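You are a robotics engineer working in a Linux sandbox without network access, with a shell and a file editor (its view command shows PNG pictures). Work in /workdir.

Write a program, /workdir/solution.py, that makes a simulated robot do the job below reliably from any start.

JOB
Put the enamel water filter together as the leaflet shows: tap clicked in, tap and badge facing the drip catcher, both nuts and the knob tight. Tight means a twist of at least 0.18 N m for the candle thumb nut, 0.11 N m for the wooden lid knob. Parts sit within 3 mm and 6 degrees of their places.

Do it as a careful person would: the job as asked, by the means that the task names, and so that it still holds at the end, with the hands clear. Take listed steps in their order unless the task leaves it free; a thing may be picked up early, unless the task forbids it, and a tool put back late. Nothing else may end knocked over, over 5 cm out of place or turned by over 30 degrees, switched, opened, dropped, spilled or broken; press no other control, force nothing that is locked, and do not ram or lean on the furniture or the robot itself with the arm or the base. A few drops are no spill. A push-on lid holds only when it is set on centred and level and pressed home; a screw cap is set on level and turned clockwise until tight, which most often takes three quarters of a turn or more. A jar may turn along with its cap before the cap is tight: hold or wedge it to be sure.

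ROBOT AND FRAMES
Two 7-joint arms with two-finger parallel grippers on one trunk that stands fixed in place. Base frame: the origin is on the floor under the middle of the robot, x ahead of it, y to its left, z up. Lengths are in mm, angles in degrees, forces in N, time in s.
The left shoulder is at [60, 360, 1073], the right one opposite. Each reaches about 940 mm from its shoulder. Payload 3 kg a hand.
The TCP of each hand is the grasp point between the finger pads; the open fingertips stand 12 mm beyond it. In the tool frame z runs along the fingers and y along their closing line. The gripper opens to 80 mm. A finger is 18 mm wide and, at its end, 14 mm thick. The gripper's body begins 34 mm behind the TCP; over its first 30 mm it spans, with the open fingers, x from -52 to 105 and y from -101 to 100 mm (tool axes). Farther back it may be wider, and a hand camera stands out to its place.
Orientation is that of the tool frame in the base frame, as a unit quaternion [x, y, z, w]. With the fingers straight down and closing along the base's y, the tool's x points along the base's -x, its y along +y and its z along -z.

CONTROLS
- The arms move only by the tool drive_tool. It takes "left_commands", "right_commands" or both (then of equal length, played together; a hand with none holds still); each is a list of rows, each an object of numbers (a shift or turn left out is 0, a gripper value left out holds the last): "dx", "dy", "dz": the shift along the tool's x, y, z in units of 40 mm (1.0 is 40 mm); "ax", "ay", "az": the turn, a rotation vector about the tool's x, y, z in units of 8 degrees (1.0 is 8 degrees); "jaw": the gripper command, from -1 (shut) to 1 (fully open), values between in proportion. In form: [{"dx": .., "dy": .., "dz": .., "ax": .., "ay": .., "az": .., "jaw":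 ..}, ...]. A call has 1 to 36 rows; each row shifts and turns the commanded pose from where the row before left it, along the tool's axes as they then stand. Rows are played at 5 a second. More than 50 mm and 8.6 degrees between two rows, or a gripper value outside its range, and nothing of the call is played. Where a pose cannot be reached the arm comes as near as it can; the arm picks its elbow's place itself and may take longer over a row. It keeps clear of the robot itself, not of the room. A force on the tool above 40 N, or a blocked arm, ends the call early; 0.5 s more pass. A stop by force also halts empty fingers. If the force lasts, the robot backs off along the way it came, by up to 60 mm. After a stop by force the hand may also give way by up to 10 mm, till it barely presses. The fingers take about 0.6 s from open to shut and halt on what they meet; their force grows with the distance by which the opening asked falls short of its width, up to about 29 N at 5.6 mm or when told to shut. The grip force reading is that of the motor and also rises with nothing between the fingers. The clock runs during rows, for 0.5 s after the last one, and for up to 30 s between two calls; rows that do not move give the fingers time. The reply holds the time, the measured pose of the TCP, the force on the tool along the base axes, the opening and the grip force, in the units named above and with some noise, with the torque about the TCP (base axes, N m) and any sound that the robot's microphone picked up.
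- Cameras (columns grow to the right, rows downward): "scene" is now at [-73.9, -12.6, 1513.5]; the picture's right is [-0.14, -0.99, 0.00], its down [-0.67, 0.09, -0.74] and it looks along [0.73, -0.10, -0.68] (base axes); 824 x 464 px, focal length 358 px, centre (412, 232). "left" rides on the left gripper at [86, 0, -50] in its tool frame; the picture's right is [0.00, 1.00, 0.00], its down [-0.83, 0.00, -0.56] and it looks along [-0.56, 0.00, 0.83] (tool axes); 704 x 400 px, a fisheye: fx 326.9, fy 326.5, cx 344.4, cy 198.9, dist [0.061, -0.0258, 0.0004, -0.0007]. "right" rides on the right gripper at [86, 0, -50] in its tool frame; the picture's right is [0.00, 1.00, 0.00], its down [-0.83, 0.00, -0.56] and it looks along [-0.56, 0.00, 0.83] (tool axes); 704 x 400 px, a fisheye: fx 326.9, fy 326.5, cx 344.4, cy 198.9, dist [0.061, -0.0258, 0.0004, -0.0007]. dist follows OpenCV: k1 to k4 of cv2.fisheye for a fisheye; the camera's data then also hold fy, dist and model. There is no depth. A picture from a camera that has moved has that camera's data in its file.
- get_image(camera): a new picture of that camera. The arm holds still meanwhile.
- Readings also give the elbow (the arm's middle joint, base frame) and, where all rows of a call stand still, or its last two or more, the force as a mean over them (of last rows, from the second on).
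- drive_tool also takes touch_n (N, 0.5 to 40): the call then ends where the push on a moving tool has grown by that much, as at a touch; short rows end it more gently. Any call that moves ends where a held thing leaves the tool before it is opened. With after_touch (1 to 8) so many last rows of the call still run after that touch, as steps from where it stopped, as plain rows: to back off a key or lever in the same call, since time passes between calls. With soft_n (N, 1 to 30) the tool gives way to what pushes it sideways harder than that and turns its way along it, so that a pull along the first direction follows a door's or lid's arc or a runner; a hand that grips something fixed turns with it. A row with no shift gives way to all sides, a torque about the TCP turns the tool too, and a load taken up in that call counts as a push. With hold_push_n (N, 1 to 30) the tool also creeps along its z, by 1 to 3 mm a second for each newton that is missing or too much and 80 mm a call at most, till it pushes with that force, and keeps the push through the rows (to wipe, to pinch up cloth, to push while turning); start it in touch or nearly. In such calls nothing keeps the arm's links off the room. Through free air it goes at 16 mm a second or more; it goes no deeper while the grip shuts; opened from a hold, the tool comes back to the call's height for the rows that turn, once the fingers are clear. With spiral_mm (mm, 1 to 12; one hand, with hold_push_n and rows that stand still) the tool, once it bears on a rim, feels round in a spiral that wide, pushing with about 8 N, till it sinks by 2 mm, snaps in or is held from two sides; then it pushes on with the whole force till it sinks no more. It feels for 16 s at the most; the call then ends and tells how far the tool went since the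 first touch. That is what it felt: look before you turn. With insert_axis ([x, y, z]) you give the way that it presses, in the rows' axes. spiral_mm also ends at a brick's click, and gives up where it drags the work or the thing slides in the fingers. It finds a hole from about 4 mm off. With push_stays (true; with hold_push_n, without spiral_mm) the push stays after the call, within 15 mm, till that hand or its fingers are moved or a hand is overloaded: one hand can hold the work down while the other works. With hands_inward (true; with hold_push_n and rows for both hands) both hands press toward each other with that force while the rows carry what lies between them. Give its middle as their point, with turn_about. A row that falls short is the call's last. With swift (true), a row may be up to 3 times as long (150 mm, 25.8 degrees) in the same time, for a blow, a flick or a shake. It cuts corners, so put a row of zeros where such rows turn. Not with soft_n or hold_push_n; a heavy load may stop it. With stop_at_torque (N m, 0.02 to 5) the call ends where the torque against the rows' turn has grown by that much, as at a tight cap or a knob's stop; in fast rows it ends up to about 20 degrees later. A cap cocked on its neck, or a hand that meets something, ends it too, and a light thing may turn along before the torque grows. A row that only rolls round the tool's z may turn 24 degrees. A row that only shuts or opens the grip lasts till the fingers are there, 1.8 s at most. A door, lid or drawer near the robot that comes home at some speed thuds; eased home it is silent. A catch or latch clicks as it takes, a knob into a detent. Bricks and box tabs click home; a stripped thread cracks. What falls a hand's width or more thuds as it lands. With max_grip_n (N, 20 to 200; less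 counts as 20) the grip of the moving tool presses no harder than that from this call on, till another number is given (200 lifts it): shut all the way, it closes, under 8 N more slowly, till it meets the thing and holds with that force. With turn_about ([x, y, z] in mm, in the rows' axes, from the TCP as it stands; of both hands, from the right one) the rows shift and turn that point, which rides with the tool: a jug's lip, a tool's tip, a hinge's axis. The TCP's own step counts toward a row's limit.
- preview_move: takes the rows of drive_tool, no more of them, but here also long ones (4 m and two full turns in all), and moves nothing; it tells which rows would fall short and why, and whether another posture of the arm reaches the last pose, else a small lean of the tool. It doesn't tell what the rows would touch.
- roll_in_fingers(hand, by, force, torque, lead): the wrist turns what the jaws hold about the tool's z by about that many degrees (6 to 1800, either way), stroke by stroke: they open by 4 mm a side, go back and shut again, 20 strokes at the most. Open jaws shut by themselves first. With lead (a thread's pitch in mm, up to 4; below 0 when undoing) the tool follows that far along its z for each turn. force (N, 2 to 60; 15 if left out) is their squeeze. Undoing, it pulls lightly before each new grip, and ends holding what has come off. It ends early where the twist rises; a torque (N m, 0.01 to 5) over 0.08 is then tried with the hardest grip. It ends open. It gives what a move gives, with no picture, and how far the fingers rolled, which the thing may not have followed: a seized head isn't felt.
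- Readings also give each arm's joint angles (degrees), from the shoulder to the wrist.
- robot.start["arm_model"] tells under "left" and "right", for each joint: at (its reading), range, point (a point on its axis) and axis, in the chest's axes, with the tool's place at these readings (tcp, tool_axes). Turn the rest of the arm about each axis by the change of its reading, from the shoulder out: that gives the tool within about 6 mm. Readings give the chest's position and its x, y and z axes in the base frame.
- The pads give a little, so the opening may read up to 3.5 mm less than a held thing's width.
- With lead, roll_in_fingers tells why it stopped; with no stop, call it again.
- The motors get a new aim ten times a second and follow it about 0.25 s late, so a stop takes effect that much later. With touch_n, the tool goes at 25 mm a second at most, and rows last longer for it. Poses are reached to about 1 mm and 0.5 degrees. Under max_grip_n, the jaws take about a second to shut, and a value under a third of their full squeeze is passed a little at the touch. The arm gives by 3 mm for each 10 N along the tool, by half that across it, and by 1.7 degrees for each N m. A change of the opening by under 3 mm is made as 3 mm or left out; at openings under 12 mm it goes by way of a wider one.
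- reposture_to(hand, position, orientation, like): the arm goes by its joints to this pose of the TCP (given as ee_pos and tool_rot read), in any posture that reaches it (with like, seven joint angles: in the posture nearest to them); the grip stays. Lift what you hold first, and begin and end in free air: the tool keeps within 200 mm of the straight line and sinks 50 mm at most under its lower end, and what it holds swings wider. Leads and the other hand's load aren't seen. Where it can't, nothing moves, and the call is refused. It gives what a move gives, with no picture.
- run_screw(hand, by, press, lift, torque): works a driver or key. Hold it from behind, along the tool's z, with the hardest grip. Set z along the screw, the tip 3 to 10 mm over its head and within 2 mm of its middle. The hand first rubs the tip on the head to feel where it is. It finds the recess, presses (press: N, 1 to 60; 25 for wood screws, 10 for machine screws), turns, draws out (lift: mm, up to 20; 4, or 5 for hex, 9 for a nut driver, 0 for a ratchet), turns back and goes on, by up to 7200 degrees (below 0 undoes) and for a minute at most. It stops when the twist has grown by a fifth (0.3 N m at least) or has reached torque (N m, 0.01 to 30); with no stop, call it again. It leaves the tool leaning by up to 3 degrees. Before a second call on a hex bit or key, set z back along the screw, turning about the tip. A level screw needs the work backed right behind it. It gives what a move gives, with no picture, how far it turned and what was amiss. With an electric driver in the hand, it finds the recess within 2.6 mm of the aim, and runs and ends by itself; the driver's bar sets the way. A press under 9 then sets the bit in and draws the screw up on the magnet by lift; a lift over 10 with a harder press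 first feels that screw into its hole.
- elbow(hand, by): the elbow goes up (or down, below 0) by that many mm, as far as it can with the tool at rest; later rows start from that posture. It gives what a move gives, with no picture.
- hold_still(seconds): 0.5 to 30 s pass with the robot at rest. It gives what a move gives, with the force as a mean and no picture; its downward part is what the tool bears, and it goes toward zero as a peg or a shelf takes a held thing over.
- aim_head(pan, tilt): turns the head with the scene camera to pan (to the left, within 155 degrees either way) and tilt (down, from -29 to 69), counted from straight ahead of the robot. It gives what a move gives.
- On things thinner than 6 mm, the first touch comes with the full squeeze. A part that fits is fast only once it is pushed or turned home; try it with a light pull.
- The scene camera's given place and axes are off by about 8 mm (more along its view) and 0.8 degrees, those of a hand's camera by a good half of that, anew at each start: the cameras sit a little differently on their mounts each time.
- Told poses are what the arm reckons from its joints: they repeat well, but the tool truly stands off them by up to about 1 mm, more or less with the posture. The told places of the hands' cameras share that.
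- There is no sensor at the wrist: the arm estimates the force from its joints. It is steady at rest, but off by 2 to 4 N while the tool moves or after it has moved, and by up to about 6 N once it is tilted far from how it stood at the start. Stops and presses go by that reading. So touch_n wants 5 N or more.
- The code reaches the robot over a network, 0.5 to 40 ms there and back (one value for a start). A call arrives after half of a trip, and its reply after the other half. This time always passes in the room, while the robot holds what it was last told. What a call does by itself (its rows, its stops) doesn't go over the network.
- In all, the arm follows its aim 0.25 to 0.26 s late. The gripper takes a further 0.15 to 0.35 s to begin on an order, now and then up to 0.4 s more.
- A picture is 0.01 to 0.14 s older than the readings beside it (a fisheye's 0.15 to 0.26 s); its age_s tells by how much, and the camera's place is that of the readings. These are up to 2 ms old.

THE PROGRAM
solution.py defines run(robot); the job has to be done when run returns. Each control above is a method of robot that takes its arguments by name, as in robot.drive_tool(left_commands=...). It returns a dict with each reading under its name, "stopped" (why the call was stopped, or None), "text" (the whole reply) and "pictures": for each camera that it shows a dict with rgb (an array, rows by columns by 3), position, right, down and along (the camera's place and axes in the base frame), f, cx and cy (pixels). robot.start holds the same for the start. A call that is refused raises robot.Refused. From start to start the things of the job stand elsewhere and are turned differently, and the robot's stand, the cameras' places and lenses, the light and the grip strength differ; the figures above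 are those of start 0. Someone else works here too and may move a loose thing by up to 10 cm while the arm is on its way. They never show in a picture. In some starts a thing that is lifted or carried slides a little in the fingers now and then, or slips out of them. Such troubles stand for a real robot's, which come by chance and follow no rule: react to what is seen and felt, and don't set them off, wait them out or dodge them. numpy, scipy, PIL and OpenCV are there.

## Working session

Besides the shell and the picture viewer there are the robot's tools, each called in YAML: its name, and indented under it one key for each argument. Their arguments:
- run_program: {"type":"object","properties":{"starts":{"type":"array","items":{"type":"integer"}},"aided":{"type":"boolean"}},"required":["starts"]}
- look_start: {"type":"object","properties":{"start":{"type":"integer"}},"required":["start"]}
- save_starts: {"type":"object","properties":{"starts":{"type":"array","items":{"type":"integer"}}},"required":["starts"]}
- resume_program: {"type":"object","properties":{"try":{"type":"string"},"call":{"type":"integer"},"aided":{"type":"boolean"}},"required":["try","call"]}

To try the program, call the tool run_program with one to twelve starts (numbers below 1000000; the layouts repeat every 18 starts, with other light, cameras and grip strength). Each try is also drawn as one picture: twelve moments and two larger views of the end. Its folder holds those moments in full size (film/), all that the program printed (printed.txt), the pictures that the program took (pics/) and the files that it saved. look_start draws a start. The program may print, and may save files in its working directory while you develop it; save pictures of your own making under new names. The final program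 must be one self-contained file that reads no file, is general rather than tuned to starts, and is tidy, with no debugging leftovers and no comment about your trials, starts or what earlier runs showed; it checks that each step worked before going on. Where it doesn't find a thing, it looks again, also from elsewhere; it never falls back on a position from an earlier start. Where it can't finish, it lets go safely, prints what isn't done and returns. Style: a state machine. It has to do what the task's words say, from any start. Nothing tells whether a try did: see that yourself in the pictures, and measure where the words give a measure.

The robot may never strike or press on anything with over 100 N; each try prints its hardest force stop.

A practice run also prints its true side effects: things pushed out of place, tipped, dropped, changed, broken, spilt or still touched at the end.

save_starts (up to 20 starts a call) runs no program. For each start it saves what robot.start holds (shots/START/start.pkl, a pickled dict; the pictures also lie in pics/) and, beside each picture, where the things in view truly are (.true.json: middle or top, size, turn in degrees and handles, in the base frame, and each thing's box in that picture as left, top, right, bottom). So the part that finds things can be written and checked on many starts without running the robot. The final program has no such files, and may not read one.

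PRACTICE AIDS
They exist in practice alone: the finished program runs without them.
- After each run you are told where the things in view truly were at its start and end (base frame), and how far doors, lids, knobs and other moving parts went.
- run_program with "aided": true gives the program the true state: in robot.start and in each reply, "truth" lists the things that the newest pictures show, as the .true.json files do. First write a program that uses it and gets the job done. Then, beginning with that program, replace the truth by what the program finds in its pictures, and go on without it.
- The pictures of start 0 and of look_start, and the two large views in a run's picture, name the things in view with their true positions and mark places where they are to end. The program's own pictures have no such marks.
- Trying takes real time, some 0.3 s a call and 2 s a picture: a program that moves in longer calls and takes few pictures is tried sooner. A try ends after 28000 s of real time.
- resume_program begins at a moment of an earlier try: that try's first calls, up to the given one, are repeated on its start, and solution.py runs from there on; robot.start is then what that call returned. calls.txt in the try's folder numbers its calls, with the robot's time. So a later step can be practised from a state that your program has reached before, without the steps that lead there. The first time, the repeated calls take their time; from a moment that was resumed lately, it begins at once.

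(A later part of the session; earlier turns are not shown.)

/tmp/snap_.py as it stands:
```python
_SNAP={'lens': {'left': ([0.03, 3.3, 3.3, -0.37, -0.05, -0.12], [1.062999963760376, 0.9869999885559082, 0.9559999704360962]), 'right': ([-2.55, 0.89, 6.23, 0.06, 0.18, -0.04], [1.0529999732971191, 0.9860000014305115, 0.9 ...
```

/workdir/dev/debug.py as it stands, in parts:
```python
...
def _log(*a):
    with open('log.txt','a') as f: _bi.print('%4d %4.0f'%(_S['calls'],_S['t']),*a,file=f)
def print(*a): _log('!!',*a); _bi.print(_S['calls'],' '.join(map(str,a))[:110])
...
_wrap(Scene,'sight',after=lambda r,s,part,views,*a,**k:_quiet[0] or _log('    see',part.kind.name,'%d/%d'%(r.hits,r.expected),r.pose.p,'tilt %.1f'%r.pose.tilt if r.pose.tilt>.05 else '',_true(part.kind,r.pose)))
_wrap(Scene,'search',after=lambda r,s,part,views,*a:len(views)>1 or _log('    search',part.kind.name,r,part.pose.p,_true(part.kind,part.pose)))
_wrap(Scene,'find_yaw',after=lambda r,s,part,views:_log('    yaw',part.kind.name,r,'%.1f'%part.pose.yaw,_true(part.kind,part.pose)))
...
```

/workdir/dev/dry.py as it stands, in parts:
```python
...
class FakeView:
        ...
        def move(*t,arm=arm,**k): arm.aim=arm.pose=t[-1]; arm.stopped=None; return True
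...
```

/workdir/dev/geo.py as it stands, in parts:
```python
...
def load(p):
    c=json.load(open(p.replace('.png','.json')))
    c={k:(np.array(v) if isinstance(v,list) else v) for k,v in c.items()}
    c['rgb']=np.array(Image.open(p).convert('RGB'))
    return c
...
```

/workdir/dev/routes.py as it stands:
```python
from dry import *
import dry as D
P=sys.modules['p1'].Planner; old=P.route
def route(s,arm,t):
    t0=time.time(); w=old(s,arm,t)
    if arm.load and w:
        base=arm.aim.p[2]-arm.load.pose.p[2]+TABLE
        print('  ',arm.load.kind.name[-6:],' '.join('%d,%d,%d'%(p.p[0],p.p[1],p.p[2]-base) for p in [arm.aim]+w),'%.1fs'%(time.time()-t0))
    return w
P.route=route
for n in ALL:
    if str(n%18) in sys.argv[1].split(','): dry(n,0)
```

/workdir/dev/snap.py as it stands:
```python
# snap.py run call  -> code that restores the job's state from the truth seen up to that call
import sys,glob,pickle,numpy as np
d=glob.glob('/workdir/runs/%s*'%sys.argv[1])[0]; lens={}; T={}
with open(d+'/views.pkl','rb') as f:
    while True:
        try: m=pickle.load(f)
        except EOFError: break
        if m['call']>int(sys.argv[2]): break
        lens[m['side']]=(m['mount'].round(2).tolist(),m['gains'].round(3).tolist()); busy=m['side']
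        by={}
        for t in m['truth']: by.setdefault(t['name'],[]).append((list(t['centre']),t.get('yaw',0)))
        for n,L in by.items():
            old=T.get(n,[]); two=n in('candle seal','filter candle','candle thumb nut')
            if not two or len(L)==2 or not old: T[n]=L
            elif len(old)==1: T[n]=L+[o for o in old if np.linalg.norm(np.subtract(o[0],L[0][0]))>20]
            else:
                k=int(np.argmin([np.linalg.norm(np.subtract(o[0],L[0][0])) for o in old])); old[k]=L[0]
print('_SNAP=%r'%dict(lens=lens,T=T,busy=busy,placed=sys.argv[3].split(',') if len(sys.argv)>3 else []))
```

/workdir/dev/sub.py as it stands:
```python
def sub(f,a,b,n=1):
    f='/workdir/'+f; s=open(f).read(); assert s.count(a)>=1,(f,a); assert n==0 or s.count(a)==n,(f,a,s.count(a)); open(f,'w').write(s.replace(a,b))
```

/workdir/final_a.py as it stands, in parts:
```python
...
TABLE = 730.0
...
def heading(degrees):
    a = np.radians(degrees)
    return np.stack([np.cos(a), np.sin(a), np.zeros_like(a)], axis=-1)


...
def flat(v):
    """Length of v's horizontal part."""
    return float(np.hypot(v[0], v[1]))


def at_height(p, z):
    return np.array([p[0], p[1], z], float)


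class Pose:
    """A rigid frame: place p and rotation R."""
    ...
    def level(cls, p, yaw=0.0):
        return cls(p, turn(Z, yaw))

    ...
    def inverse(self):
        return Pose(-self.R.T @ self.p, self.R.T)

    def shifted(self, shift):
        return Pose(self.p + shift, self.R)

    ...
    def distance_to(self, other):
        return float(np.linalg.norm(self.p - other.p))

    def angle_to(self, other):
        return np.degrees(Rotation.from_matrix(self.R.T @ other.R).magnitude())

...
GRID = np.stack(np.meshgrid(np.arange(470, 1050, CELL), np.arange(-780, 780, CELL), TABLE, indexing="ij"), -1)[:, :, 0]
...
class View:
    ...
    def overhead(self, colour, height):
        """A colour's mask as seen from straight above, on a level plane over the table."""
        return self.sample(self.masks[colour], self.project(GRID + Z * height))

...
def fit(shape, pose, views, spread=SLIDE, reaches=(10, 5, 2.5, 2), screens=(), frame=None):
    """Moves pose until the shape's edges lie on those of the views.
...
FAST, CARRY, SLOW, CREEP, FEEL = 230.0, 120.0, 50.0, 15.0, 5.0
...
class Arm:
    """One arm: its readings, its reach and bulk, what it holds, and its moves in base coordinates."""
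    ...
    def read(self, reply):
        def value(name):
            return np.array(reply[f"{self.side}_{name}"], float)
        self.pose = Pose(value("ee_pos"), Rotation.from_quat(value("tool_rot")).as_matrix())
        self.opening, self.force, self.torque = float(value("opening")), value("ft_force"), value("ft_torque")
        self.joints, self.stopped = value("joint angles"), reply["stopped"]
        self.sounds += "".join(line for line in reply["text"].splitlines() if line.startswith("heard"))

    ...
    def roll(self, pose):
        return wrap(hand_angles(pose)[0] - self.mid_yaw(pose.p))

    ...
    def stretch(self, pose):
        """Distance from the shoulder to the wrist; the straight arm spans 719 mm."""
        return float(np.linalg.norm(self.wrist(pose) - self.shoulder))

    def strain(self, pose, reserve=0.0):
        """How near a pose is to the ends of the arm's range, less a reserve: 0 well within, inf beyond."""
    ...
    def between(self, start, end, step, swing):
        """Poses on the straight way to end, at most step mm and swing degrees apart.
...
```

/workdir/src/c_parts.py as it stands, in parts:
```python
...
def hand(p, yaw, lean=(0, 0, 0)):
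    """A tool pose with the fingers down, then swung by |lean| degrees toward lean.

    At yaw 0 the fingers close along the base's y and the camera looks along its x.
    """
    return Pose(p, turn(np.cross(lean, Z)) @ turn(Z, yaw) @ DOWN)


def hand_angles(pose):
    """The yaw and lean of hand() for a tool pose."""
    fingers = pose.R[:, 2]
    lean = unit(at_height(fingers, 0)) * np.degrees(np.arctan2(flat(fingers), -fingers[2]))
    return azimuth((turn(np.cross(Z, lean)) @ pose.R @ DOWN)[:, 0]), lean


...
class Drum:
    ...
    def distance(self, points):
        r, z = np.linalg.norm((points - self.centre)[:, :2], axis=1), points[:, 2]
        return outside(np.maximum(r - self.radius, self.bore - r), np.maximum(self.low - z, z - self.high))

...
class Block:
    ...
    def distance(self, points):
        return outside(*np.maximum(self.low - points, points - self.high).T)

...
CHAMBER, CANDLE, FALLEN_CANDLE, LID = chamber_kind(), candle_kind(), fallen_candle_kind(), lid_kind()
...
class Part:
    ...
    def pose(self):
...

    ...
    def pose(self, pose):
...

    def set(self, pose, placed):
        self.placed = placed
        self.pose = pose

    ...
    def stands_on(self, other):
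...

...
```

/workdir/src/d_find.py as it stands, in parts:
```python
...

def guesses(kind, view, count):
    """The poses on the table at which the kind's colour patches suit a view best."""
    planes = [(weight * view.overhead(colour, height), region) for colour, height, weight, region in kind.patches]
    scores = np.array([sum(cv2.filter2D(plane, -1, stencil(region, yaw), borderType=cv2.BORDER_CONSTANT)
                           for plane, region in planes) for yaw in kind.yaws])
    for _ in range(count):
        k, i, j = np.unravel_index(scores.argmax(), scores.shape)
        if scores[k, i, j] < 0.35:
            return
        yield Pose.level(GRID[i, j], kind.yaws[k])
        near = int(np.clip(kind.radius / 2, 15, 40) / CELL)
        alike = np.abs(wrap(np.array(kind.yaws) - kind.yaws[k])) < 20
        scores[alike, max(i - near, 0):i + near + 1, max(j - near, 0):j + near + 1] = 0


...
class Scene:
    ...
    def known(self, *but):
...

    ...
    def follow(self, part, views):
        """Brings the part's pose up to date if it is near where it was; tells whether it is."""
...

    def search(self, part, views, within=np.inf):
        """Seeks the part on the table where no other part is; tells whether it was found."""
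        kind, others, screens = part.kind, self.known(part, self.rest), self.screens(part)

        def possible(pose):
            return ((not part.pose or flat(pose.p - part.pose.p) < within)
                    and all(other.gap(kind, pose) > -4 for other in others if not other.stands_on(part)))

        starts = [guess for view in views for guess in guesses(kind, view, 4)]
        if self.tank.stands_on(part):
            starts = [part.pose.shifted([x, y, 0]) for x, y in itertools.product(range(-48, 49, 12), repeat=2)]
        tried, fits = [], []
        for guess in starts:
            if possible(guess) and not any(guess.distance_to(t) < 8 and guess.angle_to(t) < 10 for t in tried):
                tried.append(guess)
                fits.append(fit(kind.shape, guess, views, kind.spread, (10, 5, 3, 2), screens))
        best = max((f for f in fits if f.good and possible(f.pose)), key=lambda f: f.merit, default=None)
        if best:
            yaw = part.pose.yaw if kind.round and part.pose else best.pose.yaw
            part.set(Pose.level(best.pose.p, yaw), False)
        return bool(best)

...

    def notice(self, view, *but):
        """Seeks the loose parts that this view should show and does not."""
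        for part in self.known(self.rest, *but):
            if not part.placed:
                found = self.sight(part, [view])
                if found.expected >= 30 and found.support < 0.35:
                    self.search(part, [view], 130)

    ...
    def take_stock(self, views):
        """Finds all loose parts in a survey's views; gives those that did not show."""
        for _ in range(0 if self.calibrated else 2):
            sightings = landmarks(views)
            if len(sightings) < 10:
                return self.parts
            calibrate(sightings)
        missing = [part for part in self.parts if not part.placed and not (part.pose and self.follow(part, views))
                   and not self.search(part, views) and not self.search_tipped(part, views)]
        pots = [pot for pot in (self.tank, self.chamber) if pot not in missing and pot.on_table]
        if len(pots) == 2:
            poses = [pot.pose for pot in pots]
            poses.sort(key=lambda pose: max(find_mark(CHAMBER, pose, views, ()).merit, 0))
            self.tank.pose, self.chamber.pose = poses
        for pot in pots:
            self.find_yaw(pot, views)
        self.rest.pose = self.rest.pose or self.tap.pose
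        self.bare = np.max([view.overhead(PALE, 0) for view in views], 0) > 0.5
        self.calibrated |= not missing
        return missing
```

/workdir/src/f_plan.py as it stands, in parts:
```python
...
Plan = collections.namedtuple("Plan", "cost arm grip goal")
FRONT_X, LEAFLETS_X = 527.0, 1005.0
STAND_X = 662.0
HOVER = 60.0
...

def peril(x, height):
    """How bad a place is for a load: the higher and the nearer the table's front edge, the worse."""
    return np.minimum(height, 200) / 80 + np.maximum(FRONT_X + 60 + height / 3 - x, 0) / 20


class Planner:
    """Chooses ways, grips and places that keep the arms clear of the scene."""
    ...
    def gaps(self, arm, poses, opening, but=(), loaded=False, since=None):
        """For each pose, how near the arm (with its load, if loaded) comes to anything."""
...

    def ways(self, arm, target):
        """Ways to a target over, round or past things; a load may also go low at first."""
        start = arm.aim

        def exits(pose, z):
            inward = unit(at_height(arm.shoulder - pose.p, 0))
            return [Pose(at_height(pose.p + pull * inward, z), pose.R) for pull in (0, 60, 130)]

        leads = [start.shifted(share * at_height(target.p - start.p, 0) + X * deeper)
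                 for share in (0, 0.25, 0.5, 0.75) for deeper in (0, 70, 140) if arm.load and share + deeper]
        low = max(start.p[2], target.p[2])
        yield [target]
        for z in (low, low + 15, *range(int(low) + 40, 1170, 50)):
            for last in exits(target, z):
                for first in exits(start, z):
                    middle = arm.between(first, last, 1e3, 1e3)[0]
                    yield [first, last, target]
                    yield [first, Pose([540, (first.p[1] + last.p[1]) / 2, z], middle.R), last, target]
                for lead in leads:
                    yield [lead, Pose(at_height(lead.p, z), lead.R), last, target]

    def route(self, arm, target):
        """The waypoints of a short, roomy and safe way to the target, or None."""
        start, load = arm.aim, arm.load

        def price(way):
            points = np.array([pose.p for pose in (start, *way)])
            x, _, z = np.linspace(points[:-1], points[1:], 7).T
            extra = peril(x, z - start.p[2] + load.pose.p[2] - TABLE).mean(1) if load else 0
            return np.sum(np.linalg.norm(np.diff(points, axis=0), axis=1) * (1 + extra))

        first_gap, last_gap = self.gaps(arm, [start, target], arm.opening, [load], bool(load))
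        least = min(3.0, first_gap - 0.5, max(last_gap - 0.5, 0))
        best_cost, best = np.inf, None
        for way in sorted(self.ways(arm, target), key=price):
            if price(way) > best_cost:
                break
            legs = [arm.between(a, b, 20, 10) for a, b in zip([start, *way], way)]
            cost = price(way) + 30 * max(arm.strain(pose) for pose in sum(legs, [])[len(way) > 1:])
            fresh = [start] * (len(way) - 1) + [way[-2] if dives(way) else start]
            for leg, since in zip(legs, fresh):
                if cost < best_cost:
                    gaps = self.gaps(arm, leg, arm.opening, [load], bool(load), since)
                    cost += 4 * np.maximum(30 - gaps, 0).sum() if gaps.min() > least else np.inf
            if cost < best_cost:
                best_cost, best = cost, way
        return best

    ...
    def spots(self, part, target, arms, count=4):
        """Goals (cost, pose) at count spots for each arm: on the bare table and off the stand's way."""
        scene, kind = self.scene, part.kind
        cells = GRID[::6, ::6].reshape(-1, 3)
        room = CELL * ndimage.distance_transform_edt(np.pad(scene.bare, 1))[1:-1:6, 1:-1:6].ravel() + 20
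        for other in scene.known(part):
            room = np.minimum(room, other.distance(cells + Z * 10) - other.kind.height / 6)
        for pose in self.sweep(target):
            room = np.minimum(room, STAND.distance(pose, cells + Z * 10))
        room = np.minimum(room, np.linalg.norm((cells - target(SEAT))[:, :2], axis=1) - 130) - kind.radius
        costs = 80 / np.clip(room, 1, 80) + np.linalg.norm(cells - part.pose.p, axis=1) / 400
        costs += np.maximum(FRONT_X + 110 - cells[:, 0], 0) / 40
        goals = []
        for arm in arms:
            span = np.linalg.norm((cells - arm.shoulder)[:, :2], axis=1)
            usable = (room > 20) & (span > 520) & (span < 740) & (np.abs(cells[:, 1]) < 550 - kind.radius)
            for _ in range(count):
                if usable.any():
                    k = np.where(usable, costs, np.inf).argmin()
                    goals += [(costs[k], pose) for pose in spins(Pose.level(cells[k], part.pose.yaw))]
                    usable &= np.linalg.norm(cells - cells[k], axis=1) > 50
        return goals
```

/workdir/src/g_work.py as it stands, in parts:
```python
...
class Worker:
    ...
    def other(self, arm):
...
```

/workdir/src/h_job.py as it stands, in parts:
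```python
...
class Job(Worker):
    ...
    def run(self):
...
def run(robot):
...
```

```bash
cd /workdir; rm -rf src_bak_063; cp -r src src_bak_063; python3 - <<'EOF'
import sys
sys.path.insert(0,'/workdir/dev')
from sub import sub
f='src/f_plan.py'
sub(f,'''FRONT_X, LEAFLETS_X = 527.0, 1005.0
''','''FRONT_X, SIDE_Y, LEAFLETS_X = 527.0, 520.0, 1005.0
''')
sub(f,'''def peril(x, height):
    """How bad a place is for a load: the higher and the nearer the table's front edge, the worse."""
    return np.minimum(height, 200) / 80 + np.maximum(FRONT_X + 60 + height / 3 - x, 0) / 20


''','')
sub(f,'''    def ways(self, arm, target):
''','''    def room(self, points, part):
        """How much of the table is free for a part below these points; tall things take up more of it."""
        below = points * (X + Y) + Z * (TABLE + 10)
        return np.min([other.distance(below) - other.kind.height / 6 for other in self.scene.known(part)], 0)

    def peril(self, points, load):
        """How bad these points are for a load: the higher, the nearer other things or an edge, the worse."""
        height = np.minimum(points[:, 2] - TABLE, 240)
        scatter = 30 + load.kind.radius + height / 3
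        room = np.maximum(self.room(points, load), 0)
        edge = np.minimum(points[:, 0] - FRONT_X, SIDE_Y - np.abs(points[:, 1]))
        return height / 90 + np.maximum(scatter - room, 0) / 40 + np.maximum(60 + height / 3 - edge, 0) / 15

    def ways(self, arm, target):
''')
sub(f,'''        leads = [start.shifted(share * at_height(target.p - start.p, 0) + X * deeper)
                 for share in (0, 0.25, 0.5, 0.75) for deeper in (0, 70, 140) if arm.load and share + deeper]
''','''        leads = [start.shifted(far * heading(side)) for far in (60, 130, 210, 300) for side in range(0, 360, 30)]
        leads = [lead for lead in leads if arm.load and arm.strain(lead) < 3
                 and self.gaps(arm, [lead], arm.opening, [arm.load], True)[0] > 10]
''')
sub(f,'''            points = np.array([pose.p for pose in (start, *way)])
            x, _, z = np.linspace(points[:-1], points[1:], 7).T
            extra = peril(x, z - start.p[2] + load.pose.p[2] - TABLE).mean(1) if load else 0
            return np.sum(np.linalg.norm(np.diff(points, axis=0), axis=1) * (1 + extra))
''','''            points = np.array([pose(arm.hold.p) if load else pose.p for pose in (start, *way)])
            passed = np.linspace(points[:-1], points[1:], 7).reshape(-1, 3)
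            extra = self.peril(passed, load).reshape(7, -1).mean(0) if load else 0
            return np.sum(np.linalg.norm(np.diff(points, axis=0), axis=1) * (1 + extra))
''')
sub(f,'''        for way in sorted(self.ways(arm, target), key=price):
            if price(way) > best_cost:
                break
            legs = [arm.between(a, b, 20, 10) for a, b in zip([start, *way], way)]
            cost = price(way) + 30 * max(arm.strain(pose) for pose in sum(legs, [])[len(way) > 1:])
''','''        for cost, way in sorted(((price(way), way) for way in self.ways(arm, target)), key=lambda each: each[0]):
            if cost > best_cost:
                break
            legs = [arm.between(a, b, 20, 10) for a, b in zip([start, *way], way)]
            cost += 30 * max(arm.strain(pose) for pose in sum(legs, [])[len(way) > 1:])
''')
sub(f,'''        for other in scene.known(part):
            room = np.minimum(room, other.distance(cells + Z * 10) - other.kind.height / 6)
        for pose''','''        room = np.minimum(room, self.room(cells, part))
        for pose''')

f='src/d_find.py'
sub(f,'''def guesses(kind, view, count):
    """The poses on the table at which the kind's colour patches suit a view best."""
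    planes = [(weight * view.overhead(colour, height), region) for colour, height, weight, region in kind.patches]
''','''def guesses(kind, view, count, lift=0):
    """The poses, lift mm over the table, at which the kind's colour patches suit a view best."""
    planes = [(weight * view.overhead(colour, lift + z), region) for colour, z, weight, region in kind.patches]
''')
sub(f,'yield Pose.level(GRID[i, j], kind.yaws[k])','yield Pose.level(GRID[i, j] + Z * lift, kind.yaws[k])')
a=open(f).read(); i=a.index('    def search(self'); j=a.index('    def notice(')
a=a[:i]+'''    def search(self, part, views, within=np.inf, lift=0):
        """Seeks the part where no other part is; tells whether it was found.

        With a lift it is sought that far over the table, where it rests on another part, maybe askew.
        """
        kind, screens = part.kind, self.screens(part)
        others = [other for other in self.known(part, self.rest) if not other.stands_on(part)]
        spread = np.add(kind.spread, [0, 0, 5, 6, 6, 0]) if lift else kind.spread

        def possible(pose, slack):
            gap = min((other.gap(kind, pose) for other in others), default=np.inf)
            near = not part.pose or flat(pose.p - part.pose.p) < within
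            return near and gap > -slack and (gap < 2 * slack or not lift)

        starts = [guess for view in views for guess in guesses(kind, view, 4, lift)]
        if self.tank.stands_on(part):
            starts = [part.pose.shifted([x, y, 0]) for x, y in itertools.product(range(-48, 49, 12), repeat=2)]
        tried, fits = [], []
        for guess in starts:
            if possible(guess, 4 + lift) and not any(guess.distance_to(t) < 8 and guess.angle_to(t) < 10 for t in tried):
                tried.append(guess)
                fits.append(fit(kind.shape, guess, views, spread, (10, 5, 3, 2), screens))
        best = max((f for f in fits if f.good and possible(f.pose, 4)), key=lambda f: f.merit, default=None)
        if best:
            spin = part.pose.yaw - best.pose.yaw if kind.round and part.pose else 0
            part.set(best.pose @ Pose.level(0 * Z, spin), False)
        return bool(best)

    def search_tipped(self, part, views, lift):
        """Seeks a candle that stood as one that has fallen away from its foot, and the other way round."""
        kind, last = part.kind, part.pose
        if part in self.candles:
            part.kind = FALLEN_CANDLE if kind is CANDLE else CANDLE
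            if self.search(part, views, lift=lift):
                part.pose @= Pose.level(0 * Z, 180 * (part.pose.inverse()(last.p)[0] > 0))
                return True
            part.kind = kind
        return False

    def find(self, part, views):
        """Seeks a loose part where it was, then anywhere on the table, then where it may have fallen."""
        if not part.pose:
            return self.search(part, views)
        return self.follow(part, views) or any(
            self.search(part, views, lift=lift) or self.search_tipped(part, views, lift)
            for lift in ((0, 7, 14) if part.source else (0,)))

'''+a[j:]
open(f,'w').write(a)
sub(f,'''        missing = [part for part in self.parts if not part.placed and not (part.pose and self.follow(part, views))
                   and not self.search(part, views) and not self.search_tipped(part, views)]
''','''        missing = [part for part in self.parts if not part.placed and not self.find(part, views)]
''')
EOF
cat mk.sh; head -20 dev/p1.py; cd dev; time python3 routes.py 5,6,2
```

```text
#!/bin/sh
cat src/[a-z]_*.py "$@" > solution.py
# offline planning check on true layouts
from cal import *
import lib
for f in ('g_work','h_job'): exec(compile(open('/workdir/src/%s.py'%f).read(),f,'exec'))
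class R:
    start=pickle.load(open('/workdir/shots/0/start.pkl','rb')); Refused=KeyError
def setup(n):
    V,T=calibrated(n); job=Job(R); sc=job.scene; used={}
    N=dict(NAMES); N[TANK]='enamel tank'; N[CHAMBER]='enamel top'
    for p in sc.parts:
        k=used[p.kind]=used.get(p.kind,-1)+1; p.pose=TP(T,N[p.kind])[k]
    sc.rest.pose=sc.tap.pose
    sc.bare=np.max([v.overhead(PALE,0) for v in V],0)>0.5
    return job
if __name__=='__main__':
    ims=[]
    for n in ALL:
        job=setup(n); t0=time.time(); t=job.planner.stand_target(); print(n%18,t.p,round(t.yaw),[p.kind.name for p in job.planner.in_way(t)],'%.1f'%(time.time()-t0))
        ims.append(np.dstack([job.scene.bare.astype(np.uint8)*255]*3)[::-1,::-1])
    sheet(ims,W=1600)
   mb nut 591,131,35 621,182,35 621,182,50 650,444,50 650,444,35 0.7s
   mb nut 718,-118,35 718,-248,35 718,-248,35 758,-330,35 758,-330,35 0.5s
   e seal 552,-81,35 612,-81,35 612,-81,50 686,-258,50 686,-258,35 0.8s
   atcher 567,219,35 597,167,35 597,167,49 555,-70,49 555,-70,49 0.7s
   tank 810,369,35 810,239,35 810,239,103 631,0,103 631,0,88 0.4s
   tap 710,333,34 605,151,34 605,151,66 537,-42,66 537,-42,66 0.6s
   hamber 926,-250,35 866,-258,215 633,-83,215 633,-83,200 0.3s
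   e seal 686,-258,35 686,-258,323 703,-1,323 703,-1,308 0.2s
   e seal 632,-358,35 662,-306,35 662,-306,323 705,-78,323 705,-78,308 0.4s
   candle 575,-230,35 635,-230,35 635,-230,323 703,-1,323 703,-1,308 0.3s
   candle 931,-332,35 879,-362,35 879,-362,35 793,-420,35 793,-420,35 0.4s
   candle 794,-420,35 681,-355,35 681,-355,323 705,-78,323 705,-78,308 0.3s
   mb nut 650,444,35 650,144,35 650,144,321 703,-1,321 703,-1,306 0.5s
   mb nut 758,-330,35 698,-332,321 705,-78,321 705,-78,306 0.5s
   lid 827,582,35 827,282,35 827,282,325 704,-39,325 704,-39,310 0.4s
   d knob 774,-216,35 709,-328,35 709,-328,35 722,-294,35 722,-294,35 0.8s
   d knob 722,-294,35 722,-294,350 704,-40,350 704,-40,350 0.4s
2 0 OK  -40.0 22s relay thumb nut [650. 444.]; relay thumb nut [ 758. -330.]; relay candle seal [ 686. -258.]; relay filter candle [ 794. -420.]; relay lid knob [ 722. -294.]
   d knob 561,-66,35 561,-196,35 561,-196,50 716,-464,50 776,-474,35 1.7s
   atcher 603,202,35 555,-70,49 0.6s
   tank 782,221,35 723,232,103 623,-19,103 623,-19,88 0.6s
   tap 678,326,35 613,213,35 613,213,66 537,-42,66 537,-42,66 0.9s
   hamber 788,-341,35 728,-342,215 728,-120,215 728,-120,200 0.4s
   e seal 582,-176,35 582,-176,308 703,-1,308 703,-1,308 0.4s
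   e seal 653,-296,35 713,-296,35 713,-296,323 705,-78,323 705,-78,308 0.3s
   candle 644,-238,35 695,-268,35 695,-268,323 703,-1,323 703,-1,308 0.3s
   candle 587,-467,35 692,-285,35 692,-285,323 705,-78,323 705,-78,308 0.3s
   mb nut 573,-238,35 703,-238,35 703,-238,321 703,-1,321 703,-1,306 0.5s
   mb nut 693,-387,35 693,-327,35 693,-327,321 705,-78,321 705,-78,306 0.5s
   lid 728,513,35 728,213,35 728,213,325 704,-40,325 704,-40,310 0.4s
   d knob 776,-474,35 671,-292,35 671,-292,350 704,-40,350 704,-40,350 0.4s
6 0 OK  -40.0 14s relay lid knob [ 776. -474.]
   candle 582,-45,35 694,-110,35 694,-110,50 794,-384,50 794,-384,35 0.9s
   e seal 651,-84,35 702,-114,35 702,-114,50 632,-438,50 632,-438,35 0.9s
   e seal 583,157,35 583,-53,35 583,-53,50 572,-268,50 632,-258,35 1.2s
   atcher 579,259,35 579,259,49 540,139,49 555,19,49 555,19,49 0.6s
   tank 719,309,35 689,257,35 689,257,103 621,-11,103 621,-11,88 0.7s
   tap 611,451,35 611,241,35 611,241,66 537,-12,66 537,-12,66 0.6s
   hamber 806,-184,35 748,-197,215 661,61,215 661,61,200 0.3s
   e seal 632,-258,35 683,-228,35 683,-228,323 703,28,323 703,28,308 0.3s
   e seal 632,-438,35 662,-386,35 662,-386,323 705,-48,323 705,-48,308 0.5s
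   candle 628,-154,35 658,-205,35 658,-205,323 703,28,323 703,28,308 0.2s
   candle 794,-384,35 794,-254,35 794,-254,323 705,-48,323 705,-48,308 0.4s
   mb nut 728,-194,34 793,-306,34 793,-306,35 794,-366,35 794,-366,35 0.5s
   mb nut 794,-366,35 824,-314,35 824,-314,321 703,28,321 703,28,306 0.4s
   mb nut 617,-340,35 682,-227,35 682,-227,321 705,-48,321 705,-48,306 0.4s
   lid 801,549,35 801,249,35 801,249,325 704,-9,325 704,-9,310 0.3s
   d knob 691,-311,35 691,-251,35 691,-251,365 704,-10,365 704,-10,350 0.4s
5 0 OK  -10.0 24s relay filter candle [ 794. -384.]; relay candle seal [ 632. -438.]; relay candle seal [ 632. -258.]; relay thumb nut [ 794. -366.]
real	1m2.269s
user	1m2.280s
sys	0m0.136s
```

```bash
cd /workdir; cat res.sh; cat lg.sh an.sh; grep -n -a -B12 -A6 "no longer" runs/063_start2021/log.txt | cut -c1-170; ls dev/x*.py
```

```text
#!/bin/sh
# res.sh run call placed [experiment]
cd /workdir; python3 dev/snap.py $1 $2 $3 > /tmp/snap_.py; ./mk.sh dev/debug.py /tmp/snap_.py $4
#!/bin/sh
# lg.sh run_start from-pattern [lines]
awk "/$2/{f=1} f" runs/$1*/log.txt | grep -v '  stock' | sed 's/  */ /g; s/\[ /[/g' | cut -c1-170 | head -${3:-60}
#!/bin/bash
# an.sh RUN : events and odd holds of all starts of a run
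for d in runs/$1_*; do echo "# $d"; grep -E '!!|STOP|heard' $d/log.txt | grep -v -e snap -e 'put together' | cut -c1-170; python3 - $d <<'P'
import sys,re
out=[];cur=[]
for l in open(sys.argv[1]+'/log.txt'):
    m=re.search(r'hold (.*) (True|False) (\d+)/(\d+) \[(.*?)\] \[(.*?)\](.*)',l)
    if m:
        p=list(map(float,m[5].split())); r=list(map(float,m[6].split()))
        if abs(p[2])>3.5 or max(map(abs,r))>6 or m[2]=='False' or int(m[3])<0.35*int(m[4]): print(l.rstrip()[:150])
    m=re.search(r'err \[(.*?)\]',l)
    if m and ' see ' in l:
        e=list(map(float,m[1].split())); h,x=map(int,re.search(r'(\d+)/(\d+)',l).groups())
        if 2<max(map(abs,e)) and h>0.6*x and h>=12: print(l.rstrip()[:150])
    if 'confirm' in l and 'False' in l or 'pushed False' in l or ' search ' in l: print(l.rstrip()[:150])
    m=re.search(r'stroke (\d+).*twist (\S+)',l)
    if m:
        if float(m[2])>0.12: cur.append(m[2][1:])
    elif cur and ('see' in l or 'plan' in l): out.append(' '.join(cur)); cur=[]
print('   twists:',' | '.join(out))
P
done
30- 106  200     see candle seal 60/60 [ 632.9 -257.4  731.1]  err [0.9 0.6 1.1]
31- 106  200   target [662. -10. 730.] 0 []
32- 106  200   plan stand 0.7 left [662.  90. 758.] yaw 0 lean 0 -> [548. -10. 758.] yaw 0 lean 0
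33- 111  211     see stand 95/104 [775.6  90.4 730.3]  err [-0.4  0.4  0.3] yaw 0.1
34- 115  218     see stand 60/64 [776.1  90.5 730.3]  err [0.1 0.5 0.3] yaw 0.0
35- 122  235     see stand 99/103 [663.8  -5.7 730.3]  err [-0.2  0.3  0.3] yaw -0.0
36- 122  235 == place_catcher
37- 122  235   plan drip catcher 13.9 right [580. 260. 755.] yaw -160 lean 20 -> [557.  22. 772.] yaw 90 lean 21
38- 128  248     see drip catcher 108/112 [607.1 271.3 731.4]  err [-0.9  1.3  1.4] yaw 0.3
39- 132  254     see drip catcher 110/112 [607.2 270.9 731.4]  err [-0.8  0.9  1.4] yaw 0.3
40- 135  258    route 579,260,790 579,260,804 540,141,804 556,22,804 556,22,804
41- 136  262     STOP stopped in row 16 (right hand): the held thing left the tool; the commanded pose is now the measured one
42: 136  262 !! place_catcher: the drip catcher is no longer in the fingers
43- 136  262 == recover
44- 136  262 == take_stock
45- 168  306     yaw tank False -173.9 err [-0.5  0.6  0. ] yaw -171.9
46- 168  306     yaw top chamber True 69.3 err [0.6 0.8 0. ] yaw 0.3
47- 168  306   stock missing []
48- 168  306 == stand_up
--
156- 478  779    route 631,-438,778 701,-438,778 701,-438,1066 710,-41,1066 710,-41,1051
157- 482  790     hold candle seal True 35/46 [-0.1 -0.1 -1.5] [-0.  -0.2  0.1] err [0.1 0.9 0.7]
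158- 482  790     see top chamber 78/91 [708.9  -3.9 907.1]  err [-0.1  1.1  1.1] yaw 0.3
159- 485  792     hold candle seal True 36/46 [-0.1 -0.1 -1.5] [-0.  -0.2  0.1] err [0.5 1.2 0.9]
160- 485  792     see top chamber 75/97 [709.   -3.6 907.4]  err [0.  1.4 1.4] yaw -0.0
161- 490  803    lowered to -0.4 above [ 710.1  -41.5 1002. ] F [0.1 0.8 0.9] open 29.6
162- 495  810 == place_candles
163- 495  810   plan filter candle 11.9 right [ 628. -153.  798.] yaw -165 lean 20 -> [ 708.   35. 1006.] yaw -73 lean 20
164- 500  822     see filter candle 73/79 [ 628.  -153.   730.8]  err [-0.   1.   0.8]
165- 504  828     see filter candle 66/70 [ 627.8 -153.3  730.7]  err [-0.2  0.7  0.7]
166- 510  835    route 627,-153,832 627,-153,1120 707,35,1120 707,35,1105
167- 511  837     STOP stopped in row 4 (right hand): the held thing left the tool; the commanded pose is now the measured one
168: 511  837 !! place_candles: the filter candle is no longer in the fingers
169- 511  837 == recover
170- 511  837 == take_stock
171- 534  869   stock missing ['filter candle']
172- 559  904   stock missing ['filter candle']
173- 582  934   stock missing ['filter candle']
174- 586  939     search filter candle False [ 627.1 -153.6  730. ] err [ 27.1 -58.6   1. ] tilt 90
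dev/x1.py
dev/x10.py
dev/x2.py
dev/x3.py
dev/x4.py
dev/x5.py
dev/x6.py
dev/x7.py
dev/x8.py
dev/x9.py
dev/x_early.py
```

```bash
cd /workdir; cat > dev/x11.py <<'EOF'
def experiment(job):
    job.__dict__.pop('take_stock')
    for c in job.scene.candles:
        if c.pose.p[0]<650:
            c.pose=c.source=Pose([627,-153,730]); print('set')
    job.place_stand_=job.place_stand
    def stop(): raise SystemExit
    job.fit_nuts=lambda:None
    job.run()
EOF
./res.sh 063_start2021 511 -s1 dev/x11.py; tail -c 900 /tmp/snap_.py
```

```text
': ([0.09, 0.11, -0.11, -0.13, -0.33, -0.28], [1.0540000200271606, 0.9769999980926514, 0.9729999899864197])}, 'T': {'oak filter stand': [([665.0, -6.0, 767.0], -89.0)], 'drip catcher': [([561.0, -8.0, 755.0], -89.0)], 'enamel tank': [([708.0, -5.0, 856.0], -89.0)], 'enamel top chamber': [([709.0, -4.0, 966.0], -88.0)], 'candle seal': [([708.0, 34.0, 925.0], -49.0), ([710.0, -43.0, 925.0], -15.0)], 'filter candle': [([794.0, -385.0, 766.0], -89.0), ([628.0, -154.0, 766.0], -41.0)], 'enamel lid': [([801.0, 549.0, 755.0], -135.0)], 'push-in tap': [([590.0, -7.0, 837.0], -89.0)], 'candle thumb nut': [([728.0, -194.0, 737.0], 9.0), ([617.0, -340.0, 737.0], -172.0)], 'wooden lid knob': [([691.0, -311.0, 741.0], 60.0)], 'tap rest': [([616.0, 451.0, 742.0], -92.0)], 'bean packet': [([728.0, 840.0, 750.0], -6.0)], 'leaflet': [([1174.0, 386.0, 863.0], -79.0)]}, 'busy': 'right', 'placed': ['-s1']}
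```

resume_program:
  try: "063_start2021"
  call: 511
  aided: true

```text
start 2021: the program crashed; ended at 870 s after 24 calls; force stops 0; side effects: none; picture: runs/064_start2021/film.png
truly, at the start (base frame, mm): oak filter stand middle [776.0, 90.0, 767.0], turned -90.0 degrees; drip catcher middle [608.0, 270.0, 741.0], turned 20.0 degrees; enamel tank middle [803.0, 307.0, 790.0], turned -92.0 degrees; enamel top chamber middle [889.0, -171.0, 790.0], turned -21.0 degrees; candle seal middle [651.0, -84.0, 735.0], turned -33.0 degrees; filter candle middle [582.0, -45.0, 766.0], turned -119.0 degrees; candle seal middle [583.0, 157.0, 735.0], turned 59.0 degrees; filter candle middle [628.0, -154.0, 766.0], turned -41.0 degrees; enamel lid middle [801.0, 549.0, 755.0], turned -135.0 degrees; push-in tap middle [624.0, 451.0, 772.0], turned -92.0 degrees; candle thumb nut middle [728.0, -194.0, 737.0], turned 9.0 degrees; candle thumb nut middle [617.0, -340.0, 737.0], turned -172.0 degrees; wooden lid knob middle [691.0, -311.0, 741.0], turned 60.0 degrees; tap rest middle [616.0, 451.0, 742.0], turned -92.0 degrees
truly, at the end (base frame, mm): oak filter stand middle [665.0, -6.0, 767.0], turned -89.0 degrees; drip catcher middle [561.0, -8.0, 755.0], turned -89.0 degrees; enamel tank middle [708.0, -5.0, 856.0], turned -89.0 degrees; enamel top chamber middle [709.0, -4.0, 966.0], turned -88.0 degrees; filter candle middle [794.0, -385.0, 766.0], turned -89.0 degrees; filter candle middle [600.0, -95.0, 765.0], turned 9.0 degrees; enamel lid middle [801.0, 549.0, 755.0], turned -135.0 degrees; push-in tap middle [590.0, -7.0, 837.0], turned -89.0 degrees; candle thumb nut middle [728.0, -194.0, 737.0], turned 9.0 degrees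; candle thumb nut middle [617.0, -340.0, 737.0], turned -172.0 degrees; wooden lid knob middle [691.0, -311.0, 741.0], turned 60.0 degrees; tap rest middle [616.0, 451.0, 742.0], turned -92.0 degrees
0 set
Traceback (most recent call last):
  File "solution.py", line 2215, in run
    experiment(job) if 'experiment' in globals() else job.run()
    ~~~~~~~~~~^^^^^
  File "solution.py", line 2226, in experiment
    job.run()
    ~~~~~~~^^
  File "solution.py", line 1687, in run
    state = state()
  File "solution.py", line 2151, in g
    r=f(self,*a,**k)
  File "solution.py", line 1698, in take_stock
    if not self.scene.take_stock(self.survey(shift)):
           ~~~~~~~~~~~~~~~~~~~~~^^^^^^^^^^^^^^^^^^^^
  File "solution.py", line 2151, in g
    r=f(self,*a,**k)
  File "solution.py", line 976, in take_stock
    missing = [part for part in self.parts if not part.placed and not self.find(part, views)]
                                                                      ~~~~~~~~~^^^^^^^^^^^^^
  File "solution.py", line 941, in find
    return self.follow(part, views) or any(
                                       ~~~^
  File "solution.py", line 942, in <genexpr>
    self.search(part, views, lift=lift) or self.search_tipped(part, views, lift)
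    ~~~~~~~~~~~^^^^^^^^^^^^^^^^^^^^^^^^
  File "solution.py", line 2152, in g
    if after: after(r,self,*a,**k)
              ~~~~~^^^^^^^^^^^^^^^
TypeError: <lambda>() got an unexpected keyword argument 'lift'
```

```bash
cd /workdir; python3 - <<'EOF'
import sys
sys.path.insert(0,'/workdir/dev')
from sub import sub
sub('dev/debug.py',"after=lambda r,s,part,views,*a:len(views)>1 or _log('    search',part.kind.name,r,part.pose.p,","after=lambda r,s,part,views,*a,**k:(len(views)>1 and not (r and part.source)) or _log('    search',part.kind.name,r,k,part.pose.p,'tilt %.1f'%part.pose.tilt,")
EOF
./res.sh 063_start2021 511 -s1 dev/x11.py
```

```text
(no output)
```

resume_program:
  try: "063_start2021"
  call: 511
  aided: true

```text
start 2021: the program ran to its end; ended at 1122 s after 159 calls; force stops 0; side effects: none; picture: runs/065_start2021/film.png
truly, at the start (base frame, mm): oak filter stand middle [776.0, 90.0, 767.0], turned -90.0 degrees; drip catcher middle [608.0, 270.0, 741.0], turned 20.0 degrees; enamel tank middle [803.0, 307.0, 790.0], turned -92.0 degrees; enamel top chamber middle [889.0, -171.0, 790.0], turned -21.0 degrees; candle seal middle [651.0, -84.0, 735.0], turned -33.0 degrees; filter candle middle [582.0, -45.0, 766.0], turned -119.0 degrees; candle seal middle [583.0, 157.0, 735.0], turned 59.0 degrees; filter candle middle [628.0, -154.0, 766.0], turned -41.0 degrees; enamel lid middle [801.0, 549.0, 755.0], turned -135.0 degrees; push-in tap middle [624.0, 451.0, 772.0], turned -92.0 degrees; candle thumb nut middle [728.0, -194.0, 737.0], turned 9.0 degrees; candle thumb nut middle [617.0, -340.0, 737.0], turned -172.0 degrees; wooden lid knob middle [691.0, -311.0, 741.0], turned 60.0 degrees; tap rest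 middle [616.0, 451.0, 742.0], turned -92.0 degrees
truly, at the end (base frame, mm): oak filter stand middle [665.0, -6.0, 767.0], turned -89.0 degrees; drip catcher middle [561.0, -8.0, 755.0], turned -89.0 degrees; enamel tank middle [708.0, -5.0, 856.0], turned -89.0 degrees; enamel top chamber middle [709.0, -4.0, 966.0], turned -88.0 degrees; filter candle middle [711.0, -43.0, 966.0], turned 2.0 degrees; filter candle middle [707.0, 35.0, 966.0], turned -31.0 degrees; enamel lid middle [801.0, 549.0, 755.0], turned -135.0 degrees; push-in tap middle [590.0, -7.0, 837.0], turned -89.0 degrees; candle thumb nut middle [728.0, -194.0, 737.0], turned 9.0 degrees; candle thumb nut middle [617.0, -340.0, 737.0], turned -172.0 degrees; wooden lid knob middle [691.0, -311.0, 741.0], turned 60.0 degrees; tap rest middle [616.0, 451.0, 742.0], turned -92.0 degrees
0 set
49 stand_up: the right hand stopped on its way: it fell short
```

```bash
cd /workdir; ./lg.sh 065 'set' 70
```

```text
 0 0 !! set
 0 0 == take_stock
 23 870 search fallen candle True {'lift': 7} [599.9 -94.7 744.1] tilt 1.0 err [0.3 0.3 0.6] yaw -0.1 tilt 90
 31 881 see stand 206/254 [665. -6. 731.] err [-0. -0. 1.] yaw -0.1
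 31 881 see top chamber 126/138 [708.7 -4. 907. ] err [-0.3 -0. 1. ] yaw -0.1
 31 881 turn tank True 0.5 45/54 err [-0. -0.1 0. ] yaw -0.5
 31 881 turn top chamber True 1.6 40/40 err [-0.3 -0. 0. ] yaw -0.4
 31 881 == stand_up
 31 881 plan fallen candle 17.1 right [604. -116. 765.] yaw -82 lean 48 -> [650. 246. 788.] yaw 39 lean 42
 37 891 see fallen candle 100/108 [599.9 -94.6 745.1] tilt 0.9 err [0.2 0.4 1.6] yaw -0.4 tilt 90
 45 904 route 603,-116,801 548,-140,913 540,6,913 559,153,913 650,246,823
 49 919 !! stand_up: the right hand stopped on its way: it fell short
 49 919 == recover
 49 919 route 609,203,864 503,21,864 503,21,864 570,-173,864 627,-152,823
 54 930 hold filter candle True 21/25 [-6.9 -0.1 -8.1] [-0.1 6.8 0. ] err [1. 0.6 0.6] tilt 180
 56 937 lowered to 1.2 above [627.6 -152.7 788.6] F [0.2 0.6 -0.7] open 44.9
 60 942 see filter candle 53/64 [627.7 -153. 731. ] err [0.7 1. 1. ] tilt 180
 60 942 == take_stock
 91 977 see stand 223/251 [665.3 -5.9 730.8] err [0.3 0.1 0.8] yaw -0.1
 91 977 see top chamber 121/133 [709. -4.1 907. ] err [-0. -0.1 1. ] yaw -0.4
 91 977 turn tank True 0.3 38/54 err [0.3 -0. 0. ] yaw -0.7
 91 977 turn top chamber True 1.5 40/40 err [-0. -0.1 0. ] yaw -0.5
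 91 977 == stand_up
 91 977 == place_stand
 91 977 == place_catcher
 91 977 == place_tank
 91 977 == fit_tap
 91 977 == place_chamber
 91 977 == place_seals
 91 977 == place_candles
 91 977 plan filter candle 11.9 right [627. -153. 798.] yaw -165 lean 20 -> [708. 35. 1006.] yaw -74 lean 20
 97 990 see filter candle 64/79 [627.2 -152.8 730.3] err [0.2 1.2 0.3] tilt 180
 101 997 see filter candle 56/70 [626.9 -153.2 730.5] err [-0.1 0.8 0.5] tilt 180
 107 1005 route 626,-153,832 656,-205,832 656,-205,1121 708,34,1121 708,34,1106
 111 1020 hold filter candle True 46/56 [0.5 -0.1 -0.1] [0.4 0.1 0.2] err [-0.4 0.9 0.5] tilt 180
 111 1020 see top chamber 68/71 [708. -3.6 906.6] err [-1. 0.4 0.6] yaw -0.6
 116 1024 hold filter candle True 46/56 [0.5 -0. 0. ] [0.3 0.1 0.1] err [0. 0.6 0.5] tilt 180
 116 1024 see top chamber 62/64 [708.4 -3.4 906.6] err [-0.6 0.6 0.6] yaw -0.5
 120 1044 lowered to -0.7 above [707.2 35.4 1005.7] F [1.1 0.4 -1.7] open 43.7
 126 1053 see filter candle 63/81 [708.2 35.1 930. ] tilt 0.9 err [0.8 0.5 0. ] tilt 180
 126 1053 confirm filter candle True
 126 1053 plan filter candle 4.1 right [795. -384. 798.] yaw 1 lean 0 -> [709. -42. 998.] yaw 91 lean 0
 132 1063 see filter candle 80/80 [794.3 -384.5 730.5] err [0.3 0.5 0.5]
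 136 1070 see filter candle 80/80 [794.5 -384.7 730.8] err [0.5 0.3 0.8]
 142 1078 route 794,-384,832 794,-254,832 794,-254,1120 709,-42,1120 709,-42,1105
 146 1088 hold filter candle True 69/69 [-0.3 -0.1 -1.1] [-0.3 -0.1 -0.1] err [0. 0.6 1.3]
 146 1088 see top chamber 82/92 [709.1 -3.9 907.1] err [0.1 0.1 1.1] yaw 0.1
 149 1091 hold filter candle True 67/69 [-0.3 -0. -1.1] [-0.4 -0.2 -0.1] err [0.5 1.2 1.2]
 149 1091 see top chamber 75/83 [709. -3.9 907.2] err [-0. 0.1 1.2] yaw 0.0
 153 1113 lowered to -0.1 above [710.7 -42.9 998. ] F [0.1 0.4 6.8] open 44.5
 158 1122 see filter candle 69/81 [711.1 -42.7 930.2] tilt 0.2 err [0.1 0.2 0.2]
 158 1122 confirm filter candle True
 158 1122 end; cpu 16 s
```

```bash
cd /workdir; sed -n '553,564p' runs/065_start2021/calls.txt | cut -c1-400; ls runs/065_start2021 | head; python3 - <<'EOF'
import pickle
s=pickle.load(open('shots/0/start.pkl','rb'))
m=s['arm_model']['right']
print(m if len(str(m))<1500 else str(m)[:1500])
EOF
```

```text
553 898.8 s drive_tool
554 899.8 s drive_tool
555 900.7 s drive_tool
556 902.7 s drive_tool
557 904.3 s drive_tool
558 915.5 s drive_tool
559 916.4 s drive_tool
560 917.3 s reposture_to
561 918.7 s drive_tool
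562 925.7 s drive_tool
563 927.5 s reposture_to
564 929.0 s drive_tool
calls.txt
film
film.png
log.txt
pics
printed.txt
solution.py
views.pkl
{'at': [1.67, -34.42, 0.59, 152.07, 0.37, 62.38, 1.98], 'range': [[-164.0, 164.0], [-99.0, 99.0], [-164.0, 164.0], [6.0, 174.0], [-164.0, 164.0], [-33.0, 179.0], [-209.0, 119.0]], 'point': [[60.0, -360.0, 0.0], [60.0, -360.0, 0.0], [-118.6, -365.2, 260.7], [-50.6, -362.4, 307.3], [327.6, -348.7, 202.2], [327.6, -348.7, 202.2], [415.5, -345.7, 95.2]], 'axis': [[0.0, 0.0, 1.0], [-0.0292, 0.9996, 0.0], [-0.5651, -0.0165, 0.8249], [-0.0377, 0.9993, -0.0059], [0.8853, 0.0307, -0.464], [-0.0347, 0.9994, -0.0001], [-0.0004, -0.0001, -1.0]], 'slides': [False, False, False, False, False, False, False], 'tcp': [415.5, -345.7, -4.8], 'tool_axes': [[-1.0, -0.0001, 0.0004], [-0.0001, 1.0, -0.0001], [-0.0004, -0.0001, -1.0]]}
```

View /workdir/runs/065_start2021/film.png

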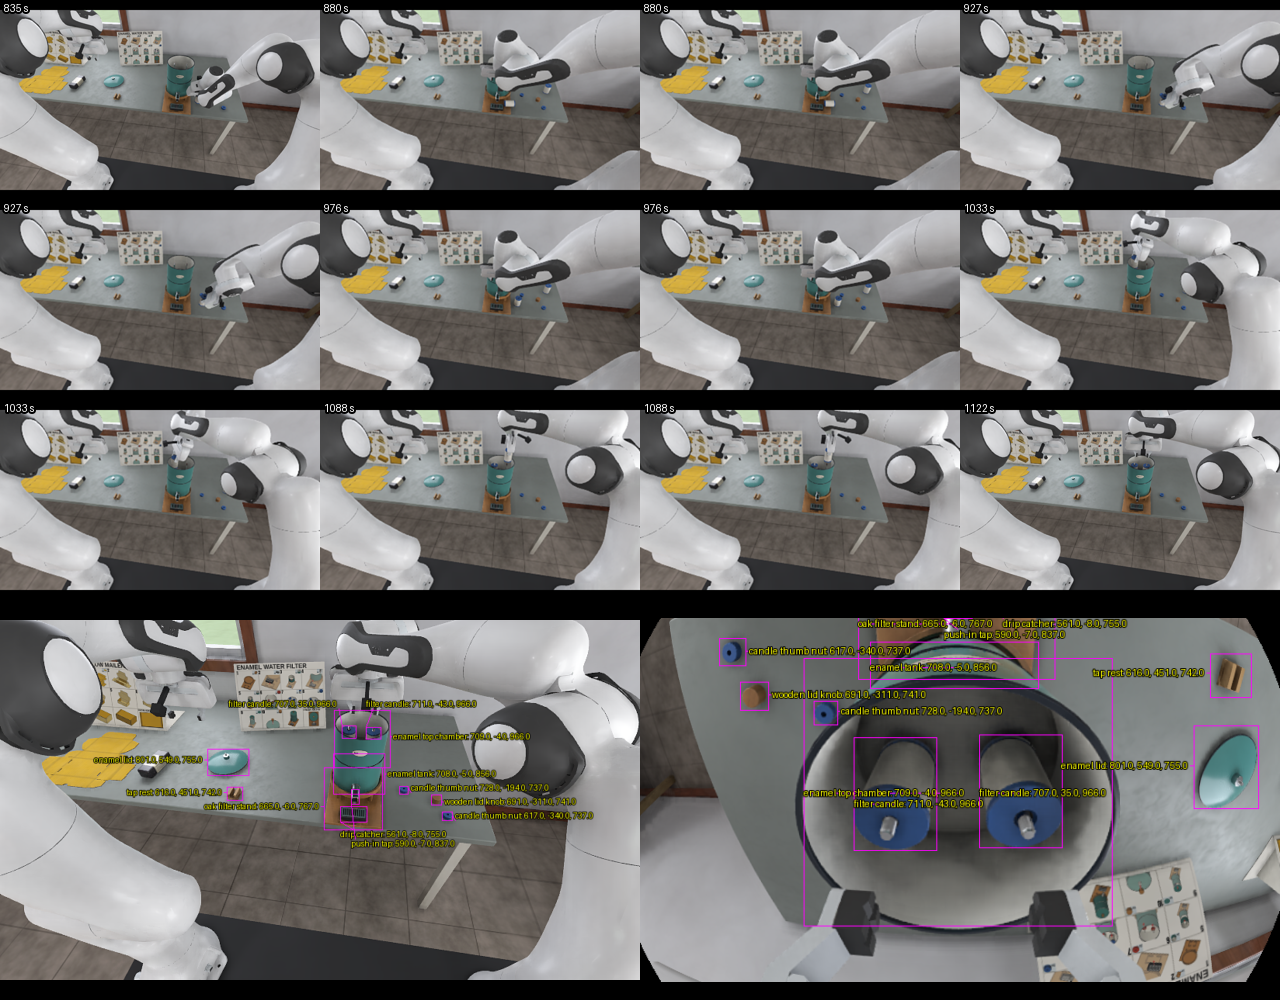

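```bash
cd /workdir; cat > dev/x12.py <<'EOF'
def run(robot):
    a=Arm(robot,'right'); print(a.pose.p,hand_angles(a.pose),a.joints)
    t=hand([650,246,823],39,42*heading(39))
    print(a.strain(t),a.stretch(t),a.roll(t),a.roll(a.pose))
    rows=[]
    class P:
        def drive_tool(s,**k):
            _bi.print(robot.preview_move(**k)['text'][:1200]); r=robot.drive_tool(**k); _bi.print(r['text'][:1500]); return r
    a.robot=P(); a.move(t,speed=CARRY)
EOF
./mk.sh dev/debug.py dev/x12.py
```

```text
(no output)
```

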